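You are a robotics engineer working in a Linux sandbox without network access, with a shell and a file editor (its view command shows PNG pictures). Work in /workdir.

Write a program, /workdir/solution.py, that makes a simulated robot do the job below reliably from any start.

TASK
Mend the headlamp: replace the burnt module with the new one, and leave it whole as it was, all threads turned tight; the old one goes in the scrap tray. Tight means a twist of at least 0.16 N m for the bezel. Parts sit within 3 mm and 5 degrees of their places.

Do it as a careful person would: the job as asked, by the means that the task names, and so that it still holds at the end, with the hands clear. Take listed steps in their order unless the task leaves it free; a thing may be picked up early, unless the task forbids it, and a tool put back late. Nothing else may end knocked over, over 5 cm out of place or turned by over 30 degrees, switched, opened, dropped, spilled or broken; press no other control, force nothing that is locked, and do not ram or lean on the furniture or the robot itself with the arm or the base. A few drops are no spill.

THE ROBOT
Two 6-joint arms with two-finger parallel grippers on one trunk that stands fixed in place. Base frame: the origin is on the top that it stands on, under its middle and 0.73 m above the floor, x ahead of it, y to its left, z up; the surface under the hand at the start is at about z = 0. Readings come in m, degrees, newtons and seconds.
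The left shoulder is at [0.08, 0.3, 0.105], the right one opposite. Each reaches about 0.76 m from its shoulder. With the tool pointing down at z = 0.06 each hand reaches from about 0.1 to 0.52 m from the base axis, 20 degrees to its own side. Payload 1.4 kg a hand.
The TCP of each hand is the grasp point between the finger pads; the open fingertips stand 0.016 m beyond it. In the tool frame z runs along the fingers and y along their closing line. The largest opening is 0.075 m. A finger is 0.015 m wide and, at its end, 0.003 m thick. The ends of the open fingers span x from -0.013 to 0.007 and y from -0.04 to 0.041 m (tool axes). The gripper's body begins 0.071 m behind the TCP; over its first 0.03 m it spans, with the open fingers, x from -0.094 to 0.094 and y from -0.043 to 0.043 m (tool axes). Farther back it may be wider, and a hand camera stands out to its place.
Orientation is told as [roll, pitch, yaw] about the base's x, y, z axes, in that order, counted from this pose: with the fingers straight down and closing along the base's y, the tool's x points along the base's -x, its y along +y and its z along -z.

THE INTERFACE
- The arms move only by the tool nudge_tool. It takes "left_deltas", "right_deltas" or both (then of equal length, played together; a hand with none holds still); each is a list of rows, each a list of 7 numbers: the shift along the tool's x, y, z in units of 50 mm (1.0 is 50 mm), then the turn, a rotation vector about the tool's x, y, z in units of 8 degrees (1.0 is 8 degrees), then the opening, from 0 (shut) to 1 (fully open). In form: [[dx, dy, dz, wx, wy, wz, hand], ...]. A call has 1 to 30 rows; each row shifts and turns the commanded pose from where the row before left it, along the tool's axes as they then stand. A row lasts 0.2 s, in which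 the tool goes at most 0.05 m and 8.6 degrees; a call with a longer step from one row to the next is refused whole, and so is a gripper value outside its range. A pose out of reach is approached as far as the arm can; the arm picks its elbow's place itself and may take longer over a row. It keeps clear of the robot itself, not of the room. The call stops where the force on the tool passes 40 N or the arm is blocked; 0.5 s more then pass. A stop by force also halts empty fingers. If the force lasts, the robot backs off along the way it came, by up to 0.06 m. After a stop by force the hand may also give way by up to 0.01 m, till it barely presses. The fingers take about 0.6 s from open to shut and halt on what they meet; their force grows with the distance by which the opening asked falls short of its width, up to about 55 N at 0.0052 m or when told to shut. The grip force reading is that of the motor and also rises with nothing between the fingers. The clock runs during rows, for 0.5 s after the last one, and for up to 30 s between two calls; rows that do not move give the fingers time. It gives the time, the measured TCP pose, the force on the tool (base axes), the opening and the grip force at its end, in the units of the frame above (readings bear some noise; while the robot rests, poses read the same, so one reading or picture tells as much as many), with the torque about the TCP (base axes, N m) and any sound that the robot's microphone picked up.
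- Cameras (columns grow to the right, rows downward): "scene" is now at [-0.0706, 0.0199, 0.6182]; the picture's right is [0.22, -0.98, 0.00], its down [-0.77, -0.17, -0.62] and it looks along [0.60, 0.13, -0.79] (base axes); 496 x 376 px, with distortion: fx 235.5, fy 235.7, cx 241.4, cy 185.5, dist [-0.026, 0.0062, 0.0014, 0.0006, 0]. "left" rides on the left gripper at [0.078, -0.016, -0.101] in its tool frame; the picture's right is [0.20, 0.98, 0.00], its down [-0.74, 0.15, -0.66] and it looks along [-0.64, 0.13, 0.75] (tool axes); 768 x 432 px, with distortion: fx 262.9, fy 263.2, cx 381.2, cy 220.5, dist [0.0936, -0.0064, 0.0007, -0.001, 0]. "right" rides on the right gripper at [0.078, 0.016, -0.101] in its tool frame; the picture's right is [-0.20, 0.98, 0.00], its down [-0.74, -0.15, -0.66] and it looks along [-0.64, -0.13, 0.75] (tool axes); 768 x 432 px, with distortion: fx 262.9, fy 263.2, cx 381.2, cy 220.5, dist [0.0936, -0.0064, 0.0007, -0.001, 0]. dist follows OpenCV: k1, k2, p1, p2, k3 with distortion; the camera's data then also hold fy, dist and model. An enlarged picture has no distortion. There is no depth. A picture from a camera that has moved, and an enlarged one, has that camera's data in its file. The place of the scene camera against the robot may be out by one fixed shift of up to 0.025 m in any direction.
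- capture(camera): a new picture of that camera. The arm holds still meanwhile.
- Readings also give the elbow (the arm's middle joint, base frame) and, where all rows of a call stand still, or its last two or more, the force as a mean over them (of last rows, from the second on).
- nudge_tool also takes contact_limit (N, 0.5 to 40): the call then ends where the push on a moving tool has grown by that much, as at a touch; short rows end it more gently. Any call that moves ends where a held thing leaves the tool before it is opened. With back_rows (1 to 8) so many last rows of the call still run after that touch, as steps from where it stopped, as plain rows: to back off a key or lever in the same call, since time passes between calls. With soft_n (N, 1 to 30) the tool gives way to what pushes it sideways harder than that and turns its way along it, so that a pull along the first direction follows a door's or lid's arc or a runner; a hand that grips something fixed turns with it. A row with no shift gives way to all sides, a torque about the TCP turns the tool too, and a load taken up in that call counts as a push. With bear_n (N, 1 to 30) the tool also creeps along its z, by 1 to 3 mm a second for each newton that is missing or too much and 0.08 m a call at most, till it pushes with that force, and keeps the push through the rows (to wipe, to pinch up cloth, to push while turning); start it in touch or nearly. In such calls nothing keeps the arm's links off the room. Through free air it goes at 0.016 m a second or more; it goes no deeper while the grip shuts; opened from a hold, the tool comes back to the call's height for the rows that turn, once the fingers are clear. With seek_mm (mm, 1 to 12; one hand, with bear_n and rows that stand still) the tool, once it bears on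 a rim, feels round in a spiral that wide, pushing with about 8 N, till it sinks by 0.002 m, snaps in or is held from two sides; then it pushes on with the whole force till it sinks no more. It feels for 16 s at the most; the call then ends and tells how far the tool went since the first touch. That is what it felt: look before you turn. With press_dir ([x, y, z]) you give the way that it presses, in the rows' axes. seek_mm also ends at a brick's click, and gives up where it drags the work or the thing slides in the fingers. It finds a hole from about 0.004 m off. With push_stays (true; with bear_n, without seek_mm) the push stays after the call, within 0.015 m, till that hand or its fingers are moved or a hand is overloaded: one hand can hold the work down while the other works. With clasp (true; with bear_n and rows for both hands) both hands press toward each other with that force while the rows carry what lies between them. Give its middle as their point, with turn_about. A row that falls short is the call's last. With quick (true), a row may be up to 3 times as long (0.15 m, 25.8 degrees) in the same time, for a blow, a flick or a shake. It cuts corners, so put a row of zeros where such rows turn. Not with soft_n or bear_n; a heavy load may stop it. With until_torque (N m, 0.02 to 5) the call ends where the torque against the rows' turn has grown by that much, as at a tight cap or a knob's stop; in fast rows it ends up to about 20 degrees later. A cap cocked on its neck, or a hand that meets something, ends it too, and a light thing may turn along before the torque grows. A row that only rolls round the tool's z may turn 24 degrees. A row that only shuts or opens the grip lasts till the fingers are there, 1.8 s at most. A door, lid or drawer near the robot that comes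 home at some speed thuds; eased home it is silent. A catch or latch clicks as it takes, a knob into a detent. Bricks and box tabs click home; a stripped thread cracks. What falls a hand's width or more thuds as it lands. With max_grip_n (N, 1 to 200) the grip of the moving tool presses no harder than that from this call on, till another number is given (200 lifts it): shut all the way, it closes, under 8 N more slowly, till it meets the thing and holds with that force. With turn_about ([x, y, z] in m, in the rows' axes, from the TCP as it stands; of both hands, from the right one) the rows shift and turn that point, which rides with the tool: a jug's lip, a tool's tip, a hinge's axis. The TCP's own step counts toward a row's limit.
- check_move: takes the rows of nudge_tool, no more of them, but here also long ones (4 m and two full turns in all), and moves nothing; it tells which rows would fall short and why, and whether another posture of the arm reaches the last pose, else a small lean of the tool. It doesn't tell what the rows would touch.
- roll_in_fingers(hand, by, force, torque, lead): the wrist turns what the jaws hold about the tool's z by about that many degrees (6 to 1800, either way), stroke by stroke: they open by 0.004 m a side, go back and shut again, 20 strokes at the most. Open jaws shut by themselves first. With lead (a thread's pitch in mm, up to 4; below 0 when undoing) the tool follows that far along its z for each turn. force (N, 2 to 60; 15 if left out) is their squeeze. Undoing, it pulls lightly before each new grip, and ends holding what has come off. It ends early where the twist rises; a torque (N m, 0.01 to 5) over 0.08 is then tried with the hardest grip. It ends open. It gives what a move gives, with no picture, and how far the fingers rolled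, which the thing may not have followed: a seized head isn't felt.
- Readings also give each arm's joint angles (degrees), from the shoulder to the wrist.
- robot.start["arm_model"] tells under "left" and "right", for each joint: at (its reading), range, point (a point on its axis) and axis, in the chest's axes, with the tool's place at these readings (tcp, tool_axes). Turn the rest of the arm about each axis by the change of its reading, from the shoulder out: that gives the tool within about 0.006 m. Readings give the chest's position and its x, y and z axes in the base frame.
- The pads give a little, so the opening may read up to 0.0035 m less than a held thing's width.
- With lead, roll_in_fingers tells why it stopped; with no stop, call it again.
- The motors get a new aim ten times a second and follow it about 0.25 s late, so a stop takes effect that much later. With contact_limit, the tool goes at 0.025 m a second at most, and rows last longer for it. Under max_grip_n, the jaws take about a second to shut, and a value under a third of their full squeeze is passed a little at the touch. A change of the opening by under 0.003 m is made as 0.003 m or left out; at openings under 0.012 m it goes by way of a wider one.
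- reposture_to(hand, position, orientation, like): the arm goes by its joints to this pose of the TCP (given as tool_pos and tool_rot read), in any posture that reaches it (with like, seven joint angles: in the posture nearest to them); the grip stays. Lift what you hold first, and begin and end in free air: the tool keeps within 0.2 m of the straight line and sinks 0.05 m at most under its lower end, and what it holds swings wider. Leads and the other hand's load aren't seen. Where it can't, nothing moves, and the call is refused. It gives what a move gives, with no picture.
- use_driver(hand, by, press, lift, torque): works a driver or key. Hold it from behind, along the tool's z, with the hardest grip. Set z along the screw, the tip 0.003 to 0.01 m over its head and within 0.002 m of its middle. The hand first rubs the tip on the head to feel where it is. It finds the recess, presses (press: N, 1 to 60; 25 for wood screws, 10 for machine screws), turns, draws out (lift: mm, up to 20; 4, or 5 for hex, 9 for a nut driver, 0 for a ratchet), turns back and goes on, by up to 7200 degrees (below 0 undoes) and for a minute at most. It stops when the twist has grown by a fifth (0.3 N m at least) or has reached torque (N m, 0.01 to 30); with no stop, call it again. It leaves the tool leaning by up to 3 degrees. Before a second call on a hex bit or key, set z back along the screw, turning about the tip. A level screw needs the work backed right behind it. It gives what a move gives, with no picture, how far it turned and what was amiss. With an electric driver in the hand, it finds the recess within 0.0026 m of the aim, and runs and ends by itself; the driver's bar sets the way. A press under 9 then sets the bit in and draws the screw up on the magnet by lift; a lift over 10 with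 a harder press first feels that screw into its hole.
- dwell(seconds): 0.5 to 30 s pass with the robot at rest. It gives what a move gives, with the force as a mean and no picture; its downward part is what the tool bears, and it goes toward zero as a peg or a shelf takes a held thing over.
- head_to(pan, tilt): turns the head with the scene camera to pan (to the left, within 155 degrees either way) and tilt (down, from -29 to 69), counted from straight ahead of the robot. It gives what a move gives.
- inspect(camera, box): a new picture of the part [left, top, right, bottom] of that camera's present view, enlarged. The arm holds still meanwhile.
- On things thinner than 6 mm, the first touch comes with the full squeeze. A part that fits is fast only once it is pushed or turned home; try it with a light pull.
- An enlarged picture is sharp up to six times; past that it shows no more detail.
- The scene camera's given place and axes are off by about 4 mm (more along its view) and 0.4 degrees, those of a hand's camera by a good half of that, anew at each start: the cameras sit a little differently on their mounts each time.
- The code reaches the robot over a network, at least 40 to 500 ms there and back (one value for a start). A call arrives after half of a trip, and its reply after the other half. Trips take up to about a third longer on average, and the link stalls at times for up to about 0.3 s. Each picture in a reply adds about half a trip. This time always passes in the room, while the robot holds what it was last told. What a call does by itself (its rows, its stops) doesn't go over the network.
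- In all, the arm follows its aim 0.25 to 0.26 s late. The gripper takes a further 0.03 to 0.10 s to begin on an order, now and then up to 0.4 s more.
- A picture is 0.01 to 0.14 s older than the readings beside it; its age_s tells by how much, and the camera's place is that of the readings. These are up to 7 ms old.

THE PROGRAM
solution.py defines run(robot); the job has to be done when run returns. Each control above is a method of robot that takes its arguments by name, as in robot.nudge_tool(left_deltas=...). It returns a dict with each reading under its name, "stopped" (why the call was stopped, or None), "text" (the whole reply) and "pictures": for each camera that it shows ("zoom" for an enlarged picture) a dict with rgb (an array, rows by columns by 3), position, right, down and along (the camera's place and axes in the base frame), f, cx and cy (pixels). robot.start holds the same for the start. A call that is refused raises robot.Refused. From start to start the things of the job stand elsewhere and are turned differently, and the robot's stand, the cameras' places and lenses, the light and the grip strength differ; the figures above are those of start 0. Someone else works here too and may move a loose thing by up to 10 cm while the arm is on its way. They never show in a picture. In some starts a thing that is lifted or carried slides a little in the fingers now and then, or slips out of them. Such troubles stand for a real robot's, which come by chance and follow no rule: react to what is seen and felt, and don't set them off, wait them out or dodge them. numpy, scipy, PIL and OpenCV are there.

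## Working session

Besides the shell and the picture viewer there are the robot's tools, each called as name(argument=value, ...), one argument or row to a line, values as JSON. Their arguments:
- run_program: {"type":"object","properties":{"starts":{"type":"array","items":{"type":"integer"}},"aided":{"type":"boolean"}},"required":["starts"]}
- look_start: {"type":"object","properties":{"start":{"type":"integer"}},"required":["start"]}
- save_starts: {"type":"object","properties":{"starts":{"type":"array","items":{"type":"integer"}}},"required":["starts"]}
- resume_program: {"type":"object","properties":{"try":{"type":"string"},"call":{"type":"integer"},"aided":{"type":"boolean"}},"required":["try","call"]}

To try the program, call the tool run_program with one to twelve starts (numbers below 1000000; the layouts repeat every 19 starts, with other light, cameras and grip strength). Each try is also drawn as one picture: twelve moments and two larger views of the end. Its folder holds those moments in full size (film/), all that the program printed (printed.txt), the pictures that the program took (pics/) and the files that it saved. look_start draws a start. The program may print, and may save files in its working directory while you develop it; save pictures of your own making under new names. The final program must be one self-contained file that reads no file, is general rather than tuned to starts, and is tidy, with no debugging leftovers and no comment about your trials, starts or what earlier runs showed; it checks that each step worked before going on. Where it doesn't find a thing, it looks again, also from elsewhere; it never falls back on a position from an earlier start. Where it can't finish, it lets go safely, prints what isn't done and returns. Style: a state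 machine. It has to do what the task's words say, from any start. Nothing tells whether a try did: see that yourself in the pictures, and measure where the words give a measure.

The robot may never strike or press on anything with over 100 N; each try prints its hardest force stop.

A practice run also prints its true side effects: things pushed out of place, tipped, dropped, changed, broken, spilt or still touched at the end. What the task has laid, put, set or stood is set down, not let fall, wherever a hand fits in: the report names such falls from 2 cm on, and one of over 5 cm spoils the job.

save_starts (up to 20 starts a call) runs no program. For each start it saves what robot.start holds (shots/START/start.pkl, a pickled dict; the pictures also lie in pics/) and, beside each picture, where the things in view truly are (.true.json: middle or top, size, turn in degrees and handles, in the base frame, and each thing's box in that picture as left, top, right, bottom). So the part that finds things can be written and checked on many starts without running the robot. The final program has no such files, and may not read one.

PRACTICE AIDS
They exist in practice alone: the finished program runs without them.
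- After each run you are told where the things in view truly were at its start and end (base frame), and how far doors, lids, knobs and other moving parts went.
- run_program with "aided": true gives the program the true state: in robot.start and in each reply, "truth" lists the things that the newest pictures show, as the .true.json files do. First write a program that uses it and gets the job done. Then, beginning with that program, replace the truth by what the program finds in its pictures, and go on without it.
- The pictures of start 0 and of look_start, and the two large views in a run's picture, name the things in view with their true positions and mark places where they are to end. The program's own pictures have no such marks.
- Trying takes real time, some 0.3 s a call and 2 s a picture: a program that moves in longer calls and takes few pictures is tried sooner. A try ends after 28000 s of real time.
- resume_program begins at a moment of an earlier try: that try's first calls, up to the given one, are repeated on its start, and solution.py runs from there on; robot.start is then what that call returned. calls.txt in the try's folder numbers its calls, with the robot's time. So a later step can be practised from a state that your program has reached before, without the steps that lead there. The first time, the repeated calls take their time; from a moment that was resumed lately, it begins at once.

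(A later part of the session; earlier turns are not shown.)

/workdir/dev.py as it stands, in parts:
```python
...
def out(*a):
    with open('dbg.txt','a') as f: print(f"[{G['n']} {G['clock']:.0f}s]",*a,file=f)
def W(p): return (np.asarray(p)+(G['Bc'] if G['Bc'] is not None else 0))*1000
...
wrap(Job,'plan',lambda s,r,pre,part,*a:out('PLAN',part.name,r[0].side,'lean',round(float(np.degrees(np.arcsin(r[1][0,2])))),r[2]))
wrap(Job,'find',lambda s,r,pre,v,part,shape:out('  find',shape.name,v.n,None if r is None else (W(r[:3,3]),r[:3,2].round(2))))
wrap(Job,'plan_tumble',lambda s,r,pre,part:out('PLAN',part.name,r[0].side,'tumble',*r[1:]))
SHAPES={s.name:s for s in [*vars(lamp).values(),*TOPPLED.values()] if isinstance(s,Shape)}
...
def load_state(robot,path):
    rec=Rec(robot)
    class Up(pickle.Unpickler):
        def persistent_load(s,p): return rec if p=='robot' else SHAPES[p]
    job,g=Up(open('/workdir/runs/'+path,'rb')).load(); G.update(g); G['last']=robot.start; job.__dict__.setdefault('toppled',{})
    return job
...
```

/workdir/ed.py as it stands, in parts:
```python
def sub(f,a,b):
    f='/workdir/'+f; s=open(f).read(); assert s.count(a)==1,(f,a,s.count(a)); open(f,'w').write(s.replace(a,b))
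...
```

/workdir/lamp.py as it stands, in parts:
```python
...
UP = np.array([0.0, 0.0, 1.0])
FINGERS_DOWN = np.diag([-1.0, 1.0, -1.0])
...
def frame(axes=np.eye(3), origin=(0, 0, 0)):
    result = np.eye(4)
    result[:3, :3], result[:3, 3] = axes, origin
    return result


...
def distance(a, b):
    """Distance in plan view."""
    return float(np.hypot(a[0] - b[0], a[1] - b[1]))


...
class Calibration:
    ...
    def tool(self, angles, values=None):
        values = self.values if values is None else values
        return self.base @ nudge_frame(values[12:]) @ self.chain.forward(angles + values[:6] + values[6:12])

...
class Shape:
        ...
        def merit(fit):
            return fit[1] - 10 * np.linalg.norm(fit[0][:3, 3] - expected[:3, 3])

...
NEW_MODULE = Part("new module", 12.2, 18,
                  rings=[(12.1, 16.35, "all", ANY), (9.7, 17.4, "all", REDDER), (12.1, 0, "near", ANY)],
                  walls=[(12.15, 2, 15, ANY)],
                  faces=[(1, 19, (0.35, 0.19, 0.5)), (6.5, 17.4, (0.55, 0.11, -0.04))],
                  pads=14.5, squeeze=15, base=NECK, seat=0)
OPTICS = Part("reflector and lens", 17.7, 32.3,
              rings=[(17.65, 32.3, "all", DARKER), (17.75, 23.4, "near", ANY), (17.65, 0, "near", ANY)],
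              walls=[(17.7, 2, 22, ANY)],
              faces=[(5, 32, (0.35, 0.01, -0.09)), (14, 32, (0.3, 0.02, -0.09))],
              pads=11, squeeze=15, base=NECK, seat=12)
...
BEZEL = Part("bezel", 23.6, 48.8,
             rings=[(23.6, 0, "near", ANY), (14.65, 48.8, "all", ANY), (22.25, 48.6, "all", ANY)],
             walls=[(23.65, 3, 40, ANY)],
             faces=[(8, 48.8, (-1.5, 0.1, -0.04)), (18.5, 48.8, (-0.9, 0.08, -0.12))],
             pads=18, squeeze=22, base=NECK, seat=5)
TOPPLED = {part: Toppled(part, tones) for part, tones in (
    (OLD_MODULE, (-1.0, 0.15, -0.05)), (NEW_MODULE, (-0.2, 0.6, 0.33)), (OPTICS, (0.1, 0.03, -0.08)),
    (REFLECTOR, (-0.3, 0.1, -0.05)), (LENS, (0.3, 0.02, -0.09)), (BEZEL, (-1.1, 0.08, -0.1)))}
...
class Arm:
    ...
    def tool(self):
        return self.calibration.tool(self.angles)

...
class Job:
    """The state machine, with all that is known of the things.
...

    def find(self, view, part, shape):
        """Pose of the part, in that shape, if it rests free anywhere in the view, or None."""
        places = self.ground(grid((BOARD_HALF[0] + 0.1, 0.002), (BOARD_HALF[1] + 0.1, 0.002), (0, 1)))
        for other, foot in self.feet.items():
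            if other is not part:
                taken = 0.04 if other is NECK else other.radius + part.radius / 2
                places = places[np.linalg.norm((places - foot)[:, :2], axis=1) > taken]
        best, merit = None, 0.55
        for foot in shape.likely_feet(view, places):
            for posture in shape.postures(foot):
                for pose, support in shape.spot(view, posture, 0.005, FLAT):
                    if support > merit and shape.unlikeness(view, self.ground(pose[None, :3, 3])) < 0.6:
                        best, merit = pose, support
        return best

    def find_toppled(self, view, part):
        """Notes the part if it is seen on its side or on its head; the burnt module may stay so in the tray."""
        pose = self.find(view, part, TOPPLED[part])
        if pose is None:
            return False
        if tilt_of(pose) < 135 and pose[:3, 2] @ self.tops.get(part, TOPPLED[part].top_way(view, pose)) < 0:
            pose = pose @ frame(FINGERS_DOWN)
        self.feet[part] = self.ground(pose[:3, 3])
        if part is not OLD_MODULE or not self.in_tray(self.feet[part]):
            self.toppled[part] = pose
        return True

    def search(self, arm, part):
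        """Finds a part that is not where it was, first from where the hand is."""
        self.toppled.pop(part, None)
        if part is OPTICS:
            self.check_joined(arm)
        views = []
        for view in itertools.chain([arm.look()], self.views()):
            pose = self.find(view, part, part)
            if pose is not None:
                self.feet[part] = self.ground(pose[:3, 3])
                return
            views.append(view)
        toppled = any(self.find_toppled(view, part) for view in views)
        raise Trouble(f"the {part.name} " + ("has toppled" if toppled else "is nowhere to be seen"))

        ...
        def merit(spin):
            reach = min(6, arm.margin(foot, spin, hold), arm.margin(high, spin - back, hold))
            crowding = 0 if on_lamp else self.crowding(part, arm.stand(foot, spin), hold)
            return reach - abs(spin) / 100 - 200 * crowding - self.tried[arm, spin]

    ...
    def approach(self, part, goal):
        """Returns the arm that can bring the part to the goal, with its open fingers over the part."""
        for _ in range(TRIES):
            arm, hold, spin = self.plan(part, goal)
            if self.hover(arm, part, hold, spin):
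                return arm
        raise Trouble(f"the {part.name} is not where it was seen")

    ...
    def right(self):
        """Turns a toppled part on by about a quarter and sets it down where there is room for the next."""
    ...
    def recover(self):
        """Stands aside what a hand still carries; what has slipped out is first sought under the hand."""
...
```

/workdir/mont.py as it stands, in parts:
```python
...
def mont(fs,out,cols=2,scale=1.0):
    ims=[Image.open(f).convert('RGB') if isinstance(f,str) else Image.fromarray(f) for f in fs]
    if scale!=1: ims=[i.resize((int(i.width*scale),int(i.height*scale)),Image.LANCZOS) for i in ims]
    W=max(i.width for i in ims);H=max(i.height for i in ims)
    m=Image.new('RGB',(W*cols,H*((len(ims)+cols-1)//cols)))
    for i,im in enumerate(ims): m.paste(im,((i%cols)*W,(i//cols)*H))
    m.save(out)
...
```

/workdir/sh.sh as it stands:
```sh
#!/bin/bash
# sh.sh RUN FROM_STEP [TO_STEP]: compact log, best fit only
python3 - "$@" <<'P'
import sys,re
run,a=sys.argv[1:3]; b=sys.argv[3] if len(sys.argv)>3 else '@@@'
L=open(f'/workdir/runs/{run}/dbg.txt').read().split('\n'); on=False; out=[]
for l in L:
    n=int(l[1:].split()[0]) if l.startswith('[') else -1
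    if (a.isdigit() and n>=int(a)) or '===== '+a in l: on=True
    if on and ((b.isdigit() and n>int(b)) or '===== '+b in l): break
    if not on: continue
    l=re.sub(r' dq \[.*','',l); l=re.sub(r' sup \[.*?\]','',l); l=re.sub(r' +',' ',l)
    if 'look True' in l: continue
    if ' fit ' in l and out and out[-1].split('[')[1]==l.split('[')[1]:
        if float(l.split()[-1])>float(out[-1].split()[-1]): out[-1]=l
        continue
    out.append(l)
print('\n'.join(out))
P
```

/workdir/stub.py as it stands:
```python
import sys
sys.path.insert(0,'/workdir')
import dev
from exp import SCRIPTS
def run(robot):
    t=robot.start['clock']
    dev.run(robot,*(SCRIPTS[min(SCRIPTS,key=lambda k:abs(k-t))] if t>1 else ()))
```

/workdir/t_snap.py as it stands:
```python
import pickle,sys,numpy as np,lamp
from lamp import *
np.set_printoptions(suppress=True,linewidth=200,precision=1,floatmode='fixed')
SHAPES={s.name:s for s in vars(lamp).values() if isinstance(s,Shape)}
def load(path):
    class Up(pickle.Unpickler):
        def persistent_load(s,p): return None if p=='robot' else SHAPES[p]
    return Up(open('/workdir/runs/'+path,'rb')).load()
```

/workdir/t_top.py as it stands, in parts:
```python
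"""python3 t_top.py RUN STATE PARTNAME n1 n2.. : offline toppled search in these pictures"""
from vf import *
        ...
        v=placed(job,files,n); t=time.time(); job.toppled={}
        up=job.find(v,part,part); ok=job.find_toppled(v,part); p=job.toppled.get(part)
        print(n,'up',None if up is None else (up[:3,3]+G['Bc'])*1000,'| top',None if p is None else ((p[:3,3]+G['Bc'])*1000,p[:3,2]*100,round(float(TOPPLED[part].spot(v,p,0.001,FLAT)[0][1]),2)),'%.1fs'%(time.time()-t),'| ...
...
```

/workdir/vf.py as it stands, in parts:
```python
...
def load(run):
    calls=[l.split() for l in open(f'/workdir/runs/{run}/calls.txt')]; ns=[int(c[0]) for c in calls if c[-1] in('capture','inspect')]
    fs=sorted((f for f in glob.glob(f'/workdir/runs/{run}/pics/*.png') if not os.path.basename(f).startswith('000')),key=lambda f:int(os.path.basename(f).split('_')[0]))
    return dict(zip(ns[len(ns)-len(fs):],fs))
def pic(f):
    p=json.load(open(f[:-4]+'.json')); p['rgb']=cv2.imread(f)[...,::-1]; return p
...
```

View /workdir/pics/m.png

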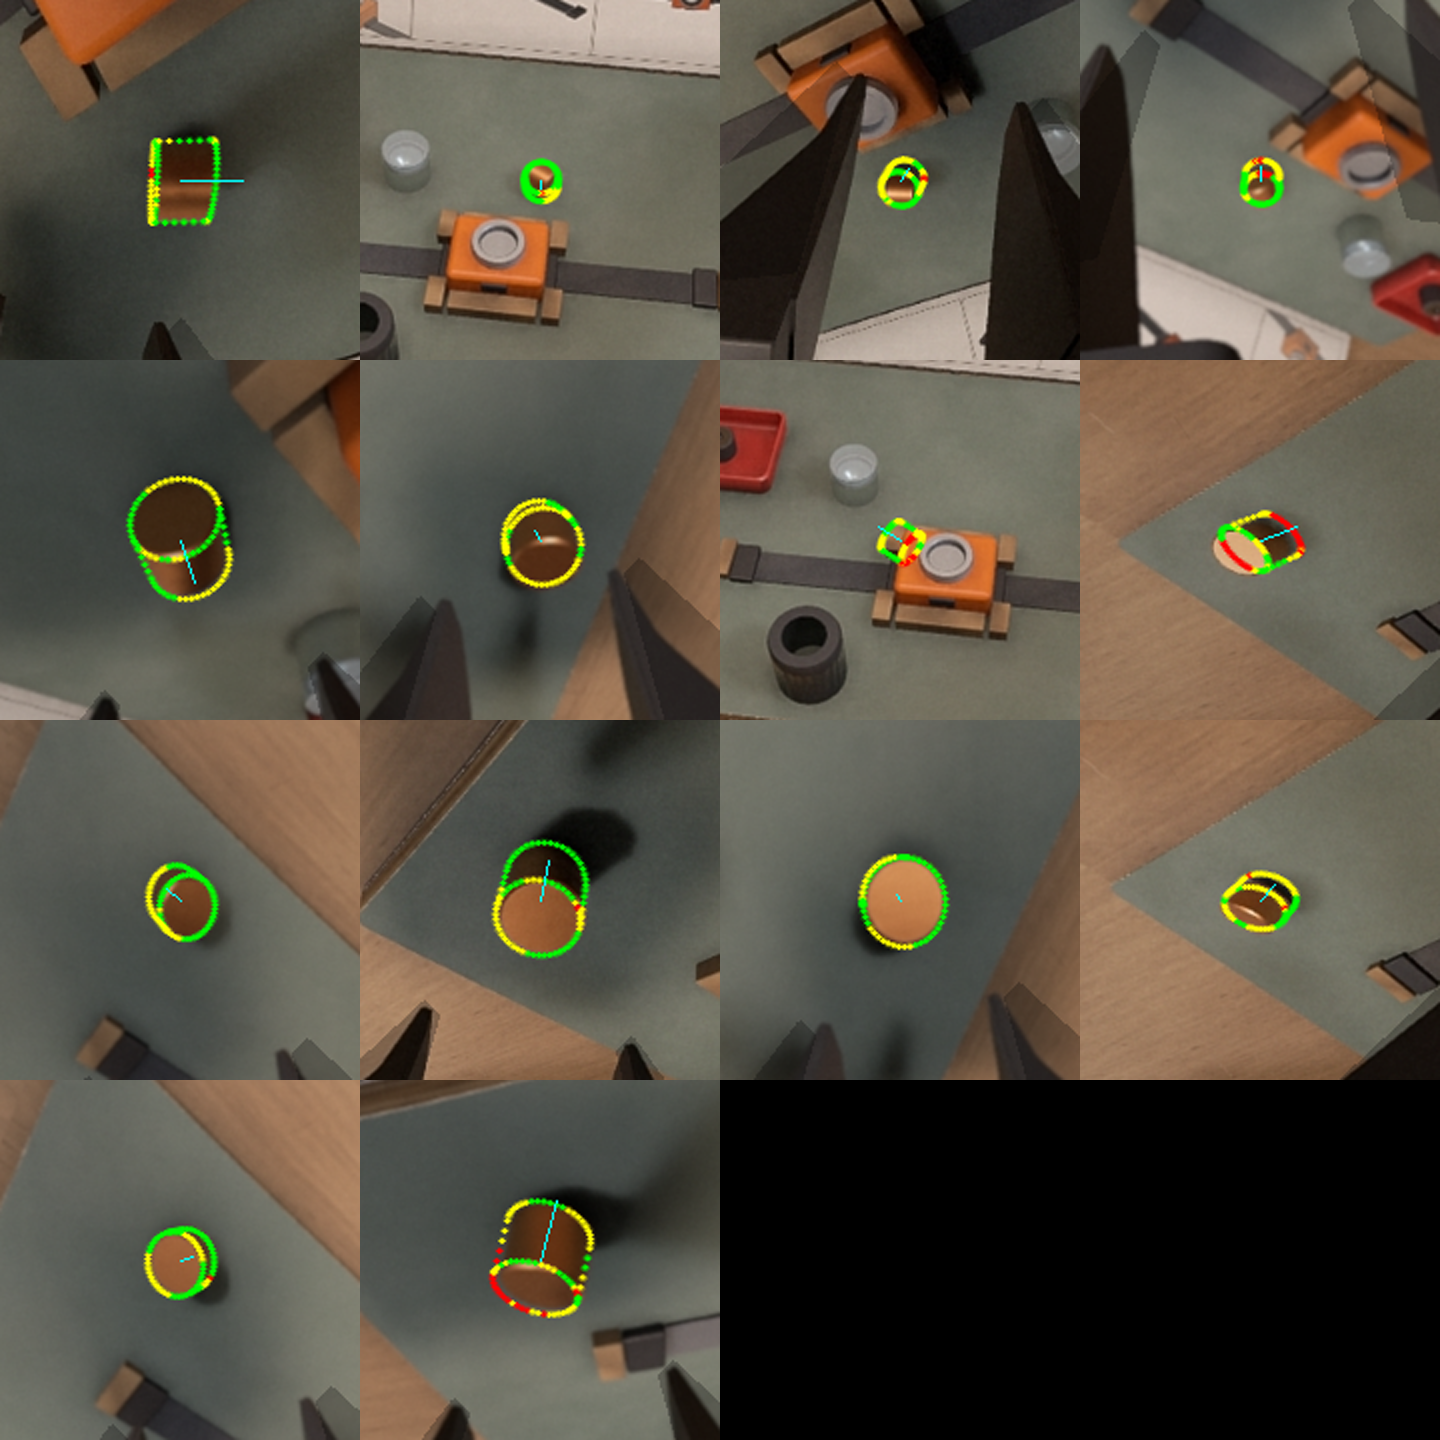

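```bash
cd /workdir && cat > /tmp/e2.py <<'E'
from ed import *
J='src/60_job.py'
sub(J,'''    def find(self, view, part, shape):
        """Pose of the part, in that shape, if it rests free anywhere in the view, or None."""''','''    def find(self, view, part, shape, merit):
        """Pose of the part if it rests free anywhere in the view in that shape, with more support than merit."""''')
sub(J,'best, merit = None, 0.55','best = None')
sub(J,'self.find(view, part, TOPPLED[part])','self.find(view, part, TOPPLED[part], 0.65)')
sub(J,'self.find(view, part, part)','self.find(view, part, part, 0.55)')
sub('dev.py',"lambda s,r,pre,v,part,shape:out('  find',shape.name,v.n,None if r is None else (W(r[:3,3]),r[:3,2].round(2)))","lambda s,r,pre,v,part,shape,m:out('  find',shape.name,v.n,None if r is None else (W(r[:3,3]),100*r[:3,2]))")
sub('dev.py',"'tumble',*r[1:])","'tumble',np.array(r[1:]),'top',100*s.toppled[part][:3,2])")
sub('dev.py',"job.__dict__.setdefault('toppled',{})","job.__dict__.setdefault('toppled',{}); job.__dict__.setdefault('tops',{})")
sub('t_top.py','job.find(v,part,part)','job.find(v,part,part,.55)')
E
PYTHONPATH=. python3 /tmp/e2.py && python3 build.py && awk 'length>120' lamp.py
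cat > exp.py <<'E'
from dev import *
def stand_up(job,part,first=None,rounds=7):
    for i in range(rounds):
        try:
            if i==0 and first: first()
            elif part in job.toppled: job.right()
            else: job.search(min(job.arms,key=lambda a:distance(a.tool[:3,3],job.feet[part])),part)
            if part not in job.toppled: out('STANDS',part.name); return
        except Trouble as t:
            job.recover()
            if 'nowhere' in str(t): return
def topple(job,part,forget=False):
    real=Job.find_toppled; rs=Job.search
    def fake(s,v,p): Job.find_toppled=real; return True
    def search(s,a,p):
        Job.search=rs
        if forget: s.tops.clear()
        return rs(s,a,p)
    def first():
        job.approach(part,job.feet[part])
        job.toppled[part]=frame(FINGERS_DOWN,job.feet[part]+part.height/2*UP)
        Job.find_toppled=fake; Job.search=search
        job.right()
    out('######## TOPPLE',part.name); stand_up(job,part,first)
def s227(job):
    stand_up(job,NEW_MODULE,lambda:job.search(job.arms[0],NEW_MODULE))
    topple(job,BEZEL); topple(job,OPTICS)
SCRIPTS={286:('032_start227/state_196_FIT_NEW.pkl',s227)}
E
cp stub.py solution.py
```

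```text
(no output)
```

resume_program(
  try="032_start227",
  call=196,
  aided=true,
)

```text
start 227: the program ran to its end; ended at 771 s after 284 calls; force stops 0; side effects: none; picture: runs/035_start227/film.png
truly, at the start (base frame, m): new module middle [0.394, 0.005, 0.023], turned 124.0 degrees; lens middle [0.32, 0.05, 0.08], turned -90.0 degrees; bezel middle [0.32, 0.05, 0.067], turned -90.0 degrees; scrap tray top [0.415, 0.235, 0.016], turned -90.0 degrees; scrap tray middle [0.415, 0.235, 0.022], turned -90.0 degrees; headlamp board middle [0.365, 0.05, 0.012], turned -90.0 degrees; headlamp body middle [0.319, 0.05, 0.031], turned -90.0 degrees; headlamp leaflet middle [0.633, 0.05, 0.133], turned -90.0 degrees
truly, at the end (base frame, m): new module middle [0.237, -0.072, 0.023], turned -162.0 degrees; reflector middle [0.396, 0.128, 0.024], turned -71.0 degrees; lens middle [0.396, 0.128, 0.037], turned -62.0 degrees; bezel middle [0.241, 0.13, 0.036], turned -30.0 degrees; burnt module middle [0.416, 0.236, 0.027], turned -54.0 degrees; scrap tray top [0.415, 0.235, 0.016], turned -90.0 degrees; headlamp board middle [0.365, 0.05, 0.012], turned -90.0 degrees; headlamp body middle [0.319, 0.05, 0.031], turned -89.0 degrees; scrap tray middle [0.415, 0.235, 0.022], turned -90.0 degrees; headlamp leaflet middle [0.633, 0.05, 0.133], turned -90.0 degrees
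OPPLE',part.name); stand_up(job,part,first)
                                      ~~~~~~~~^^^^^^^^^^^^^^^^
  File "/workdir/exp.py", line 7, in stand_up
    else: job.search(min(job.arms,key=lambda a:distance(a.tool[:3,3],job.feet[part])),part)
                     ~~~^^^^^^^^^^^^^^^^^^^^^^^^^^^^^^^^^^^^^^^^^^^^^^^^^^^^^^^^^^^^^
  File "/workdir/exp.py", line 7, in <lambda>
    else: job.search(min(job.arms,key=lambda a:distance(a.tool[:3,3],job.feet[part])),part)
                                                                     ~~~~~~~~^^^^^^
KeyError: <lamp.Part object at 0x7f75096b9450>
```

```bash
cd /workdir && ./sh.sh 035_start227 196 | grep -E "TRUTH|TROUBLE|PLAN|find .*array|####|STANDS|close|NOTE" | cut -c1-150 | head -120
```

```text
[212 316s] find toppled new module 197 (array([395.5, 26.5, 24.2]), array([50.0, 86.6, 0.0]))
[212 316s] !!!! TROUBLE the new module has toppled
[212 316s] PLAN new module left tumble [ 80.7 33.0 -33.0] top [50.0 86.6 0.0]
[215 328s] find toppled new module 215 (array([394.5, 28.5, 24.3]), array([-21.9, -21.9, -95.1]))
[215 328s] PLAN new module right tumble [ 1.1 33.0 -33.0] top [-21.9 -21.9 -95.1]
[224 349s] TRUTH new module [395.0 29.0 7.0] tilt 90 yaw 136.0
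[224 349s] close r foot [393.0 26.3 7.0] tilt 0.5 spin 1 err [-1.4 -2.0 -4.9] F [-0.1, 1.0, -0.8] tw -0.01 w 0.023 14.4
[225 351s] TRUTH new module [392.0 27.0 68.0] tilt 90 yaw 136.0
[226 352s] TRUTH new module [392.0 26.0 70.0] tilt 90 yaw 136.0
[227 355s] TRUTH new module [ 241.0 -130.0 75.0] tilt 90 yaw -153.0
[228 358s] TRUTH new module [ 236.0 -123.0 65.0] tilt 155 yaw -123.0
[229 359s] TRUTH new module [ 237.0 -123.0 13.0] tilt 155 yaw -123.0
[230 361s] TRUTH new module [ 237.0 -123.0 7.0] tilt 155 yaw -123.0
[231 362s] TRUTH new module [ 232.0 -115.0 8.0] tilt 162 yaw -122.0
[249 397s] find toppled new module 234 (array([ 232.5, -117.5, 24.3]), array([ 0.0, 30.9, -95.1]))
[249 397s] !!!! TROUBLE the new module has toppled
[249 397s] PLAN new module left tumble [ 21.6 33.0 -33.0] top [ 0.0 30.9 -95.1]
[252 408s] find toppled new module 252 (array([ 230.5, -116.5, 24.3]), array([ -0.0, -30.9, -95.1]))
[252 408s] PLAN new module right tumble [-39.9 33.0 -33.0] top [ -0.0 -30.9 -95.1]
[260 428s] TRUTH new module [ 232.0 -115.0 8.0] tilt 163 yaw -125.0
[260 428s] close r foot [ 231.0 -116.7 10.0] tilt 0.4 spin -40 err [ 0.4 -0.2 -2.0] F [-0.8, -0.7, 0.3] tw 0.02 w 0.023 15.0
[261 430s] TRUTH new module [ 229.0 -116.0 69.0] tilt 163 yaw -125.0
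[262 432s] TRUTH new module [ 228.0 -117.0 70.0] tilt 163 yaw -124.0
[263 433s] TRUTH new module [ 255.0 -149.0 67.0] tilt 163 yaw -104.0
[264 434s] TRUTH new module [ 252.0 -151.0 69.0] tilt 163 yaw -104.0
[265 437s] TRUTH new module [ 254.0 -146.0 62.0] tilt 98 yaw -148.0
[266 438s] TRUTH new module [ 254.0 -146.0 11.0] tilt 98 yaw -148.0
[267 440s] TRUTH new module [ 255.0 -149.0 7.0] tilt 97 yaw -149.0
[268 441s] TRUTH new module [ 254.0 -148.0 7.0] tilt 90 yaw -160.0
[286 476s] find toppled new module 271 (array([ 253.5, -147.5, 24.3]), array([-21.9, 21.9, -95.1]))
[286 476s] !!!! TROUBLE the new module has toppled
[286 476s] PLAN new module right tumble [ 86.2 33.0 -33.0] top [-21.9 21.9 -95.1]
[288 482s] find toppled new module 288 (array([ 252.5, -146.5, 24.3]), array([ 21.9, -21.9, -95.1]))
[288 482s] PLAN new module right tumble [ 86.6 -33.0 33.0] top [ 21.9 -21.9 -95.1]
[295 493s] TRUTH new module [ 253.0 -150.0 7.0] tilt 90 yaw -158.0
[296 494s] !!!! TROUBLE the fingers did not close on the new module
[297 495s] PLAN new module right tumble [ 86.6 -33.0 33.0] top [ 21.9 -21.9 -95.1]
[299 497s] find toppled new module 299 (array([ 251.5, -148.5, 24.3]), array([ 21.9, -21.9, -95.1]))
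[299 497s] PLAN new module right tumble [ 86.4 -33.0 33.0] top [ 21.9 -21.9 -95.1]
[306 509s] TRUTH new module [ 252.0 -150.0 7.0] tilt 90 yaw -158.0
[307 510s] !!!! TROUBLE the fingers did not close on the new module
[308 511s] PLAN new module right tumble [ 86.4 -33.0 33.0] top [ 21.9 -21.9 -95.1]
[310 513s] find toppled new module 310 (array([ 250.5, -148.5, 24.3]), array([ 21.9, -21.9, -95.1]))
[310 513s] PLAN new module right tumble [ 86.5 -33.0 33.0] top [ 21.9 -21.9 -95.1]
[317 525s] TRUTH new module [ 252.0 -151.0 7.0] tilt 90 yaw -157.0
[318 526s] TRUTH new module [ 251.0 -151.0 7.0] tilt 90 yaw -157.0
[318 526s] !!!! TROUBLE the fingers did not close on the new module
[319 527s] PLAN new module right tumble [ 86.5 -33.0 33.0] top [ 21.9 -21.9 -95.1]
[321 529s] find toppled new module 321 (array([ 250.5, -149.5, 24.3]), array([ 21.9, -21.9, -95.1]))
[321 529s] PLAN new module right tumble [ 86.4 -33.0 33.0] top [ 21.9 -21.9 -95.1]
[328 541s] TRUTH new module [ 251.0 -152.0 7.0] tilt 90 yaw -156.0
[329 542s] !!!! TROUBLE the fingers did not close on the new module
[330 543s] ######## TOPPLE bezel
[330 543s] PLAN bezel left lean 0 0
[335 551s] PLAN new module right tumble [ 86.4 -33.0 33.0] top [ 21.9 -21.9 -95.1]
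[338 558s] PLAN new module right tumble [ 86.4 -33.0 33.0] top [ 21.9 -21.9 -95.1]
[345 569s] TRUTH new module [ 251.0 -151.0 7.0] tilt 90 yaw -156.0
[346 570s] !!!! TROUBLE the fingers did not close on the new module
[347 571s] PLAN new module right tumble [ 86.4 -33.0 33.0] top [ 21.9 -21.9 -95.1]
[349 573s] find toppled new module 349 (array([ 250.5, -149.5, 24.3]), array([ 21.9, -21.9, -95.1]))
[349 573s] PLAN new module right tumble [ 86.4 -33.0 33.0] top [ 21.9 -21.9 -95.1]
[356 584s] TRUTH new module [ 252.0 -151.0 7.0] tilt 90 yaw -155.0
[357 586s] !!!! TROUBLE the fingers did not close on the new module
[358 587s] PLAN new module right tumble [ 86.4 -33.0 33.0] top [ 21.9 -21.9 -95.1]
[360 589s] find toppled new module 360 (array([ 250.5, -149.5, 24.3]), array([ 21.9, -21.9, -95.1]))
[360 589s] PLAN new module right tumble [ 86.4 -33.0 33.0] top [ 21.9 -21.9 -95.1]
[367 600s] TRUTH new module [ 251.0 -151.0 7.0] tilt 90 yaw -155.0
[368 602s] TRUTH new module [ 252.0 -151.0 7.0] tilt 90 yaw -155.0
[368 602s] !!!! TROUBLE the fingers did not close on the new module
[369 603s] PLAN new module right tumble [ 86.4 -33.0 33.0] top [ 21.9 -21.9 -95.1]
[371 605s] find toppled new module 371 (array([ 250.5, -149.5, 24.3]), array([ 21.9, -21.9, -95.1]))
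[371 605s] PLAN new module right tumble [ 86.4 -33.0 33.0] top [ 21.9 -21.9 -95.1]
[378 616s] TRUTH new module [ 251.0 -152.0 7.0] tilt 90 yaw -153.0
[379 617s] !!!! TROUBLE the fingers did not close on the new module
[380 619s] PLAN new module right tumble [ 86.4 -33.0 33.0] top [ 21.9 -21.9 -95.1]
[382 620s] find toppled new module 382 (array([ 249.5, -150.5, 24.3]), array([ 21.9, -21.9, -95.1]))
[382 620s] PLAN new module right tumble [ 86.3 -33.0 33.0] top [ 21.9 -21.9 -95.1]
[390 633s] !!!! TROUBLE the fingers did not close on the new module
[391 635s] PLAN new module right tumble [ 86.3 -33.0 33.0] top [ 21.9 -21.9 -95.1]
[393 636s] find toppled new module 393 (array([ 249.5, -150.5, 24.3]), array([ 21.9, -21.9, -95.1]))
[393 636s] PLAN new module right tumble [ 86.3 -33.0 33.0] top [ 21.9 -21.9 -95.1]
[401 649s] !!!! TROUBLE the fingers did not close on the new module
[402 650s] PLAN new module right tumble [ 86.3 -33.0 33.0] top [ 21.9 -21.9 -95.1]
[404 652s] find toppled new module 404 (array([ 250.5, -150.5, 24.3]), array([ 21.9, -21.9, -95.1]))
[404 652s] PLAN new module right tumble [ 86.2 -33.0 33.0] top [ 21.9 -21.9 -95.1]
[412 664s] !!!! TROUBLE the fingers did not close on the new module
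[413 666s] ######## TOPPLE reflector and lens
[413 666s] PLAN reflector and lens left lean 0 0
[418 674s] PLAN new module right tumble [ 86.2 -33.0 33.0] top [ 21.9 -21.9 -95.1]
[421 681s] PLAN new module right tumble [ 86.2 -33.0 33.0] top [ 21.9 -21.9 -95.1]
[429 693s] !!!! TROUBLE the fingers did not close on the new module
[430 695s] PLAN new module right tumble [ 86.2 -33.0 33.0] top [ 21.9 -21.9 -95.1]
[432 697s] find toppled new module 432 (array([ 250.5, -150.5, 24.3]), array([ 21.9, -21.9, -95.1]))
[432 697s] PLAN new module right tumble [ 86.2 -33.0 33.0] top [ 21.9 -21.9 -95.1]
[440 709s] !!!! TROUBLE the fingers did not close on the new module
[441 711s] PLAN new module right tumble [ 86.2 -33.0 33.0] top [ 21.9 -21.9 -95.1]
[443 712s] find toppled new module 443 (array([ 250.5, -150.5, 24.3]), array([ 21.9, -21.9, -95.1]))
[443 712s] PLAN new module right tumble [ 86.2 -33.0 33.0] top [ 21.9 -21.9 -95.1]
[450 724s] TRUTH new module [ 252.0 -151.0 7.0] tilt 90 yaw -149.0
[451 725s] !!!! TROUBLE the fingers did not close on the new module
[452 726s] PLAN new module right tumble [ 86.2 -33.0 33.0] top [ 21.9 -21.9 -95.1]
[454 728s] find toppled new module 454 (array([ 251.5, -149.5, 24.3]), array([ 21.9, -21.9, -95.1]))
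[454 728s] PLAN new module right tumble [ 86.2 -33.0 33.0] top [ 21.9 -21.9 -95.1]
[461 740s] TRUTH new module [ 252.0 -149.0 7.0] tilt 89 yaw -135.0
[461 740s] close r foot [ 252.0 -149.9 11.8] tilt 0.2 spin 86 err [ 0.4 -0.4 -0.2] F [-0.9, 0.3, 0.0] tw 0.01 w 0.023 12.3
[462 742s] TRUTH new module [ 252.0 -149.0 69.0] tilt 89 yaw -135.0
[463 744s] TRUTH new module [244.0 -72.0 71.0] tilt 89 yaw -107.0
[464 747s] TRUTH new module [240.0 -72.0 68.0] tilt 24 yaw -160.0
[465 749s] TRUTH new module [240.0 -73.0 17.0] tilt 24 yaw -160.0
[466 750s] TRUTH new module [241.0 -72.0 10.0] tilt 24 yaw -160.0
[467 751s] TRUTH new module [237.0 -72.0 12.0] tilt 0 yaw -162.0
[470 755s] find new module 470 (array([237.5, -72.5, 12.0]), array([ 0.0, 0.0, 100.0]))
[470 755s] PLAN bezel left tumble [ 0 33 -33] top [ 0.0 0.0 -100.0]
[476 766s] find bezel 476 (array([241.5, 129.5, 12.0]), array([ 0.0, 0.0, 100.0]))
[476 766s] PLAN reflector and lens left tumble [ 30 33 -33] top [ 0.0 0.0 -100.0]
[480 770s] !!!! TROUBLE the lens has come off the reflector
 out('######## TOPPLE',part.name); stand_up(job,part,first)
```

```bash
cd /workdir && python3 t_top.py 035_start227 035_start227/state_212_RIGHT.pkl "new module" 215 234 252 271 288 299 310 454; python3 - <<'E'
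import sys; sys.path.insert(0,'/workdir')
from vf import *
files=load('035_start227')
mont([pic(files[n])['rgb'].copy() for n in (215,288)],'pics/m2.png',2)
E
```

```text
215 up None | top (array([394.5,  28.5,  24.3]), array([-21.9, -21.9, -95.1]), 0.76) 0.5s | true [396.0  28.0   8.0] tilt 90 yaw 150.0
234 up None | top (array([ 233.5, -117.5,   24.3]), array([  0.0,  30.9, -95.1]), 0.82) 0.4s | true [ 232.0 -115.0    8.0] tilt 162 yaw -122.0
252 up None | top (array([ 230.5, -116.5,   24.3]), array([ -0.0, -30.9, -95.1]), 0.88) 0.4s | true [ 232.0 -115.0    8.0] tilt 162 yaw -122.0
271 up None | top (array([ 253.5, -147.5,   24.3]), array([-21.9,  21.9, -95.1]), 0.77) 0.4s | true [ 254.0 -148.0    7.0] tilt 90 yaw -160.0
288 up None | top (array([ 252.5, -146.5,   24.3]), array([ 21.9, -21.9, -95.1]), 0.82) 0.4s | true [ 254.0 -148.0    7.0] tilt 90 yaw -160.0
299 up None | top (array([ 251.5, -148.5,   24.3]), array([ 21.9, -21.9, -95.1]), 0.82) 0.4s | true [ 253.0 -150.0    7.0] tilt 90 yaw -158.0
310 up None | top (array([ 250.5, -148.5,   24.3]), array([ 21.9, -21.9, -95.1]), 0.82) 0.4s | true [ 252.0 -150.0    7.0] tilt 90 yaw -158.0
454 up None | top (array([ 250.5, -149.5,   24.3]), array([ 21.9, -21.9, -95.1]), 0.83) 0.4s | true [ 252.0 -151.0    7.0] tilt 90 yaw -149.0
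```

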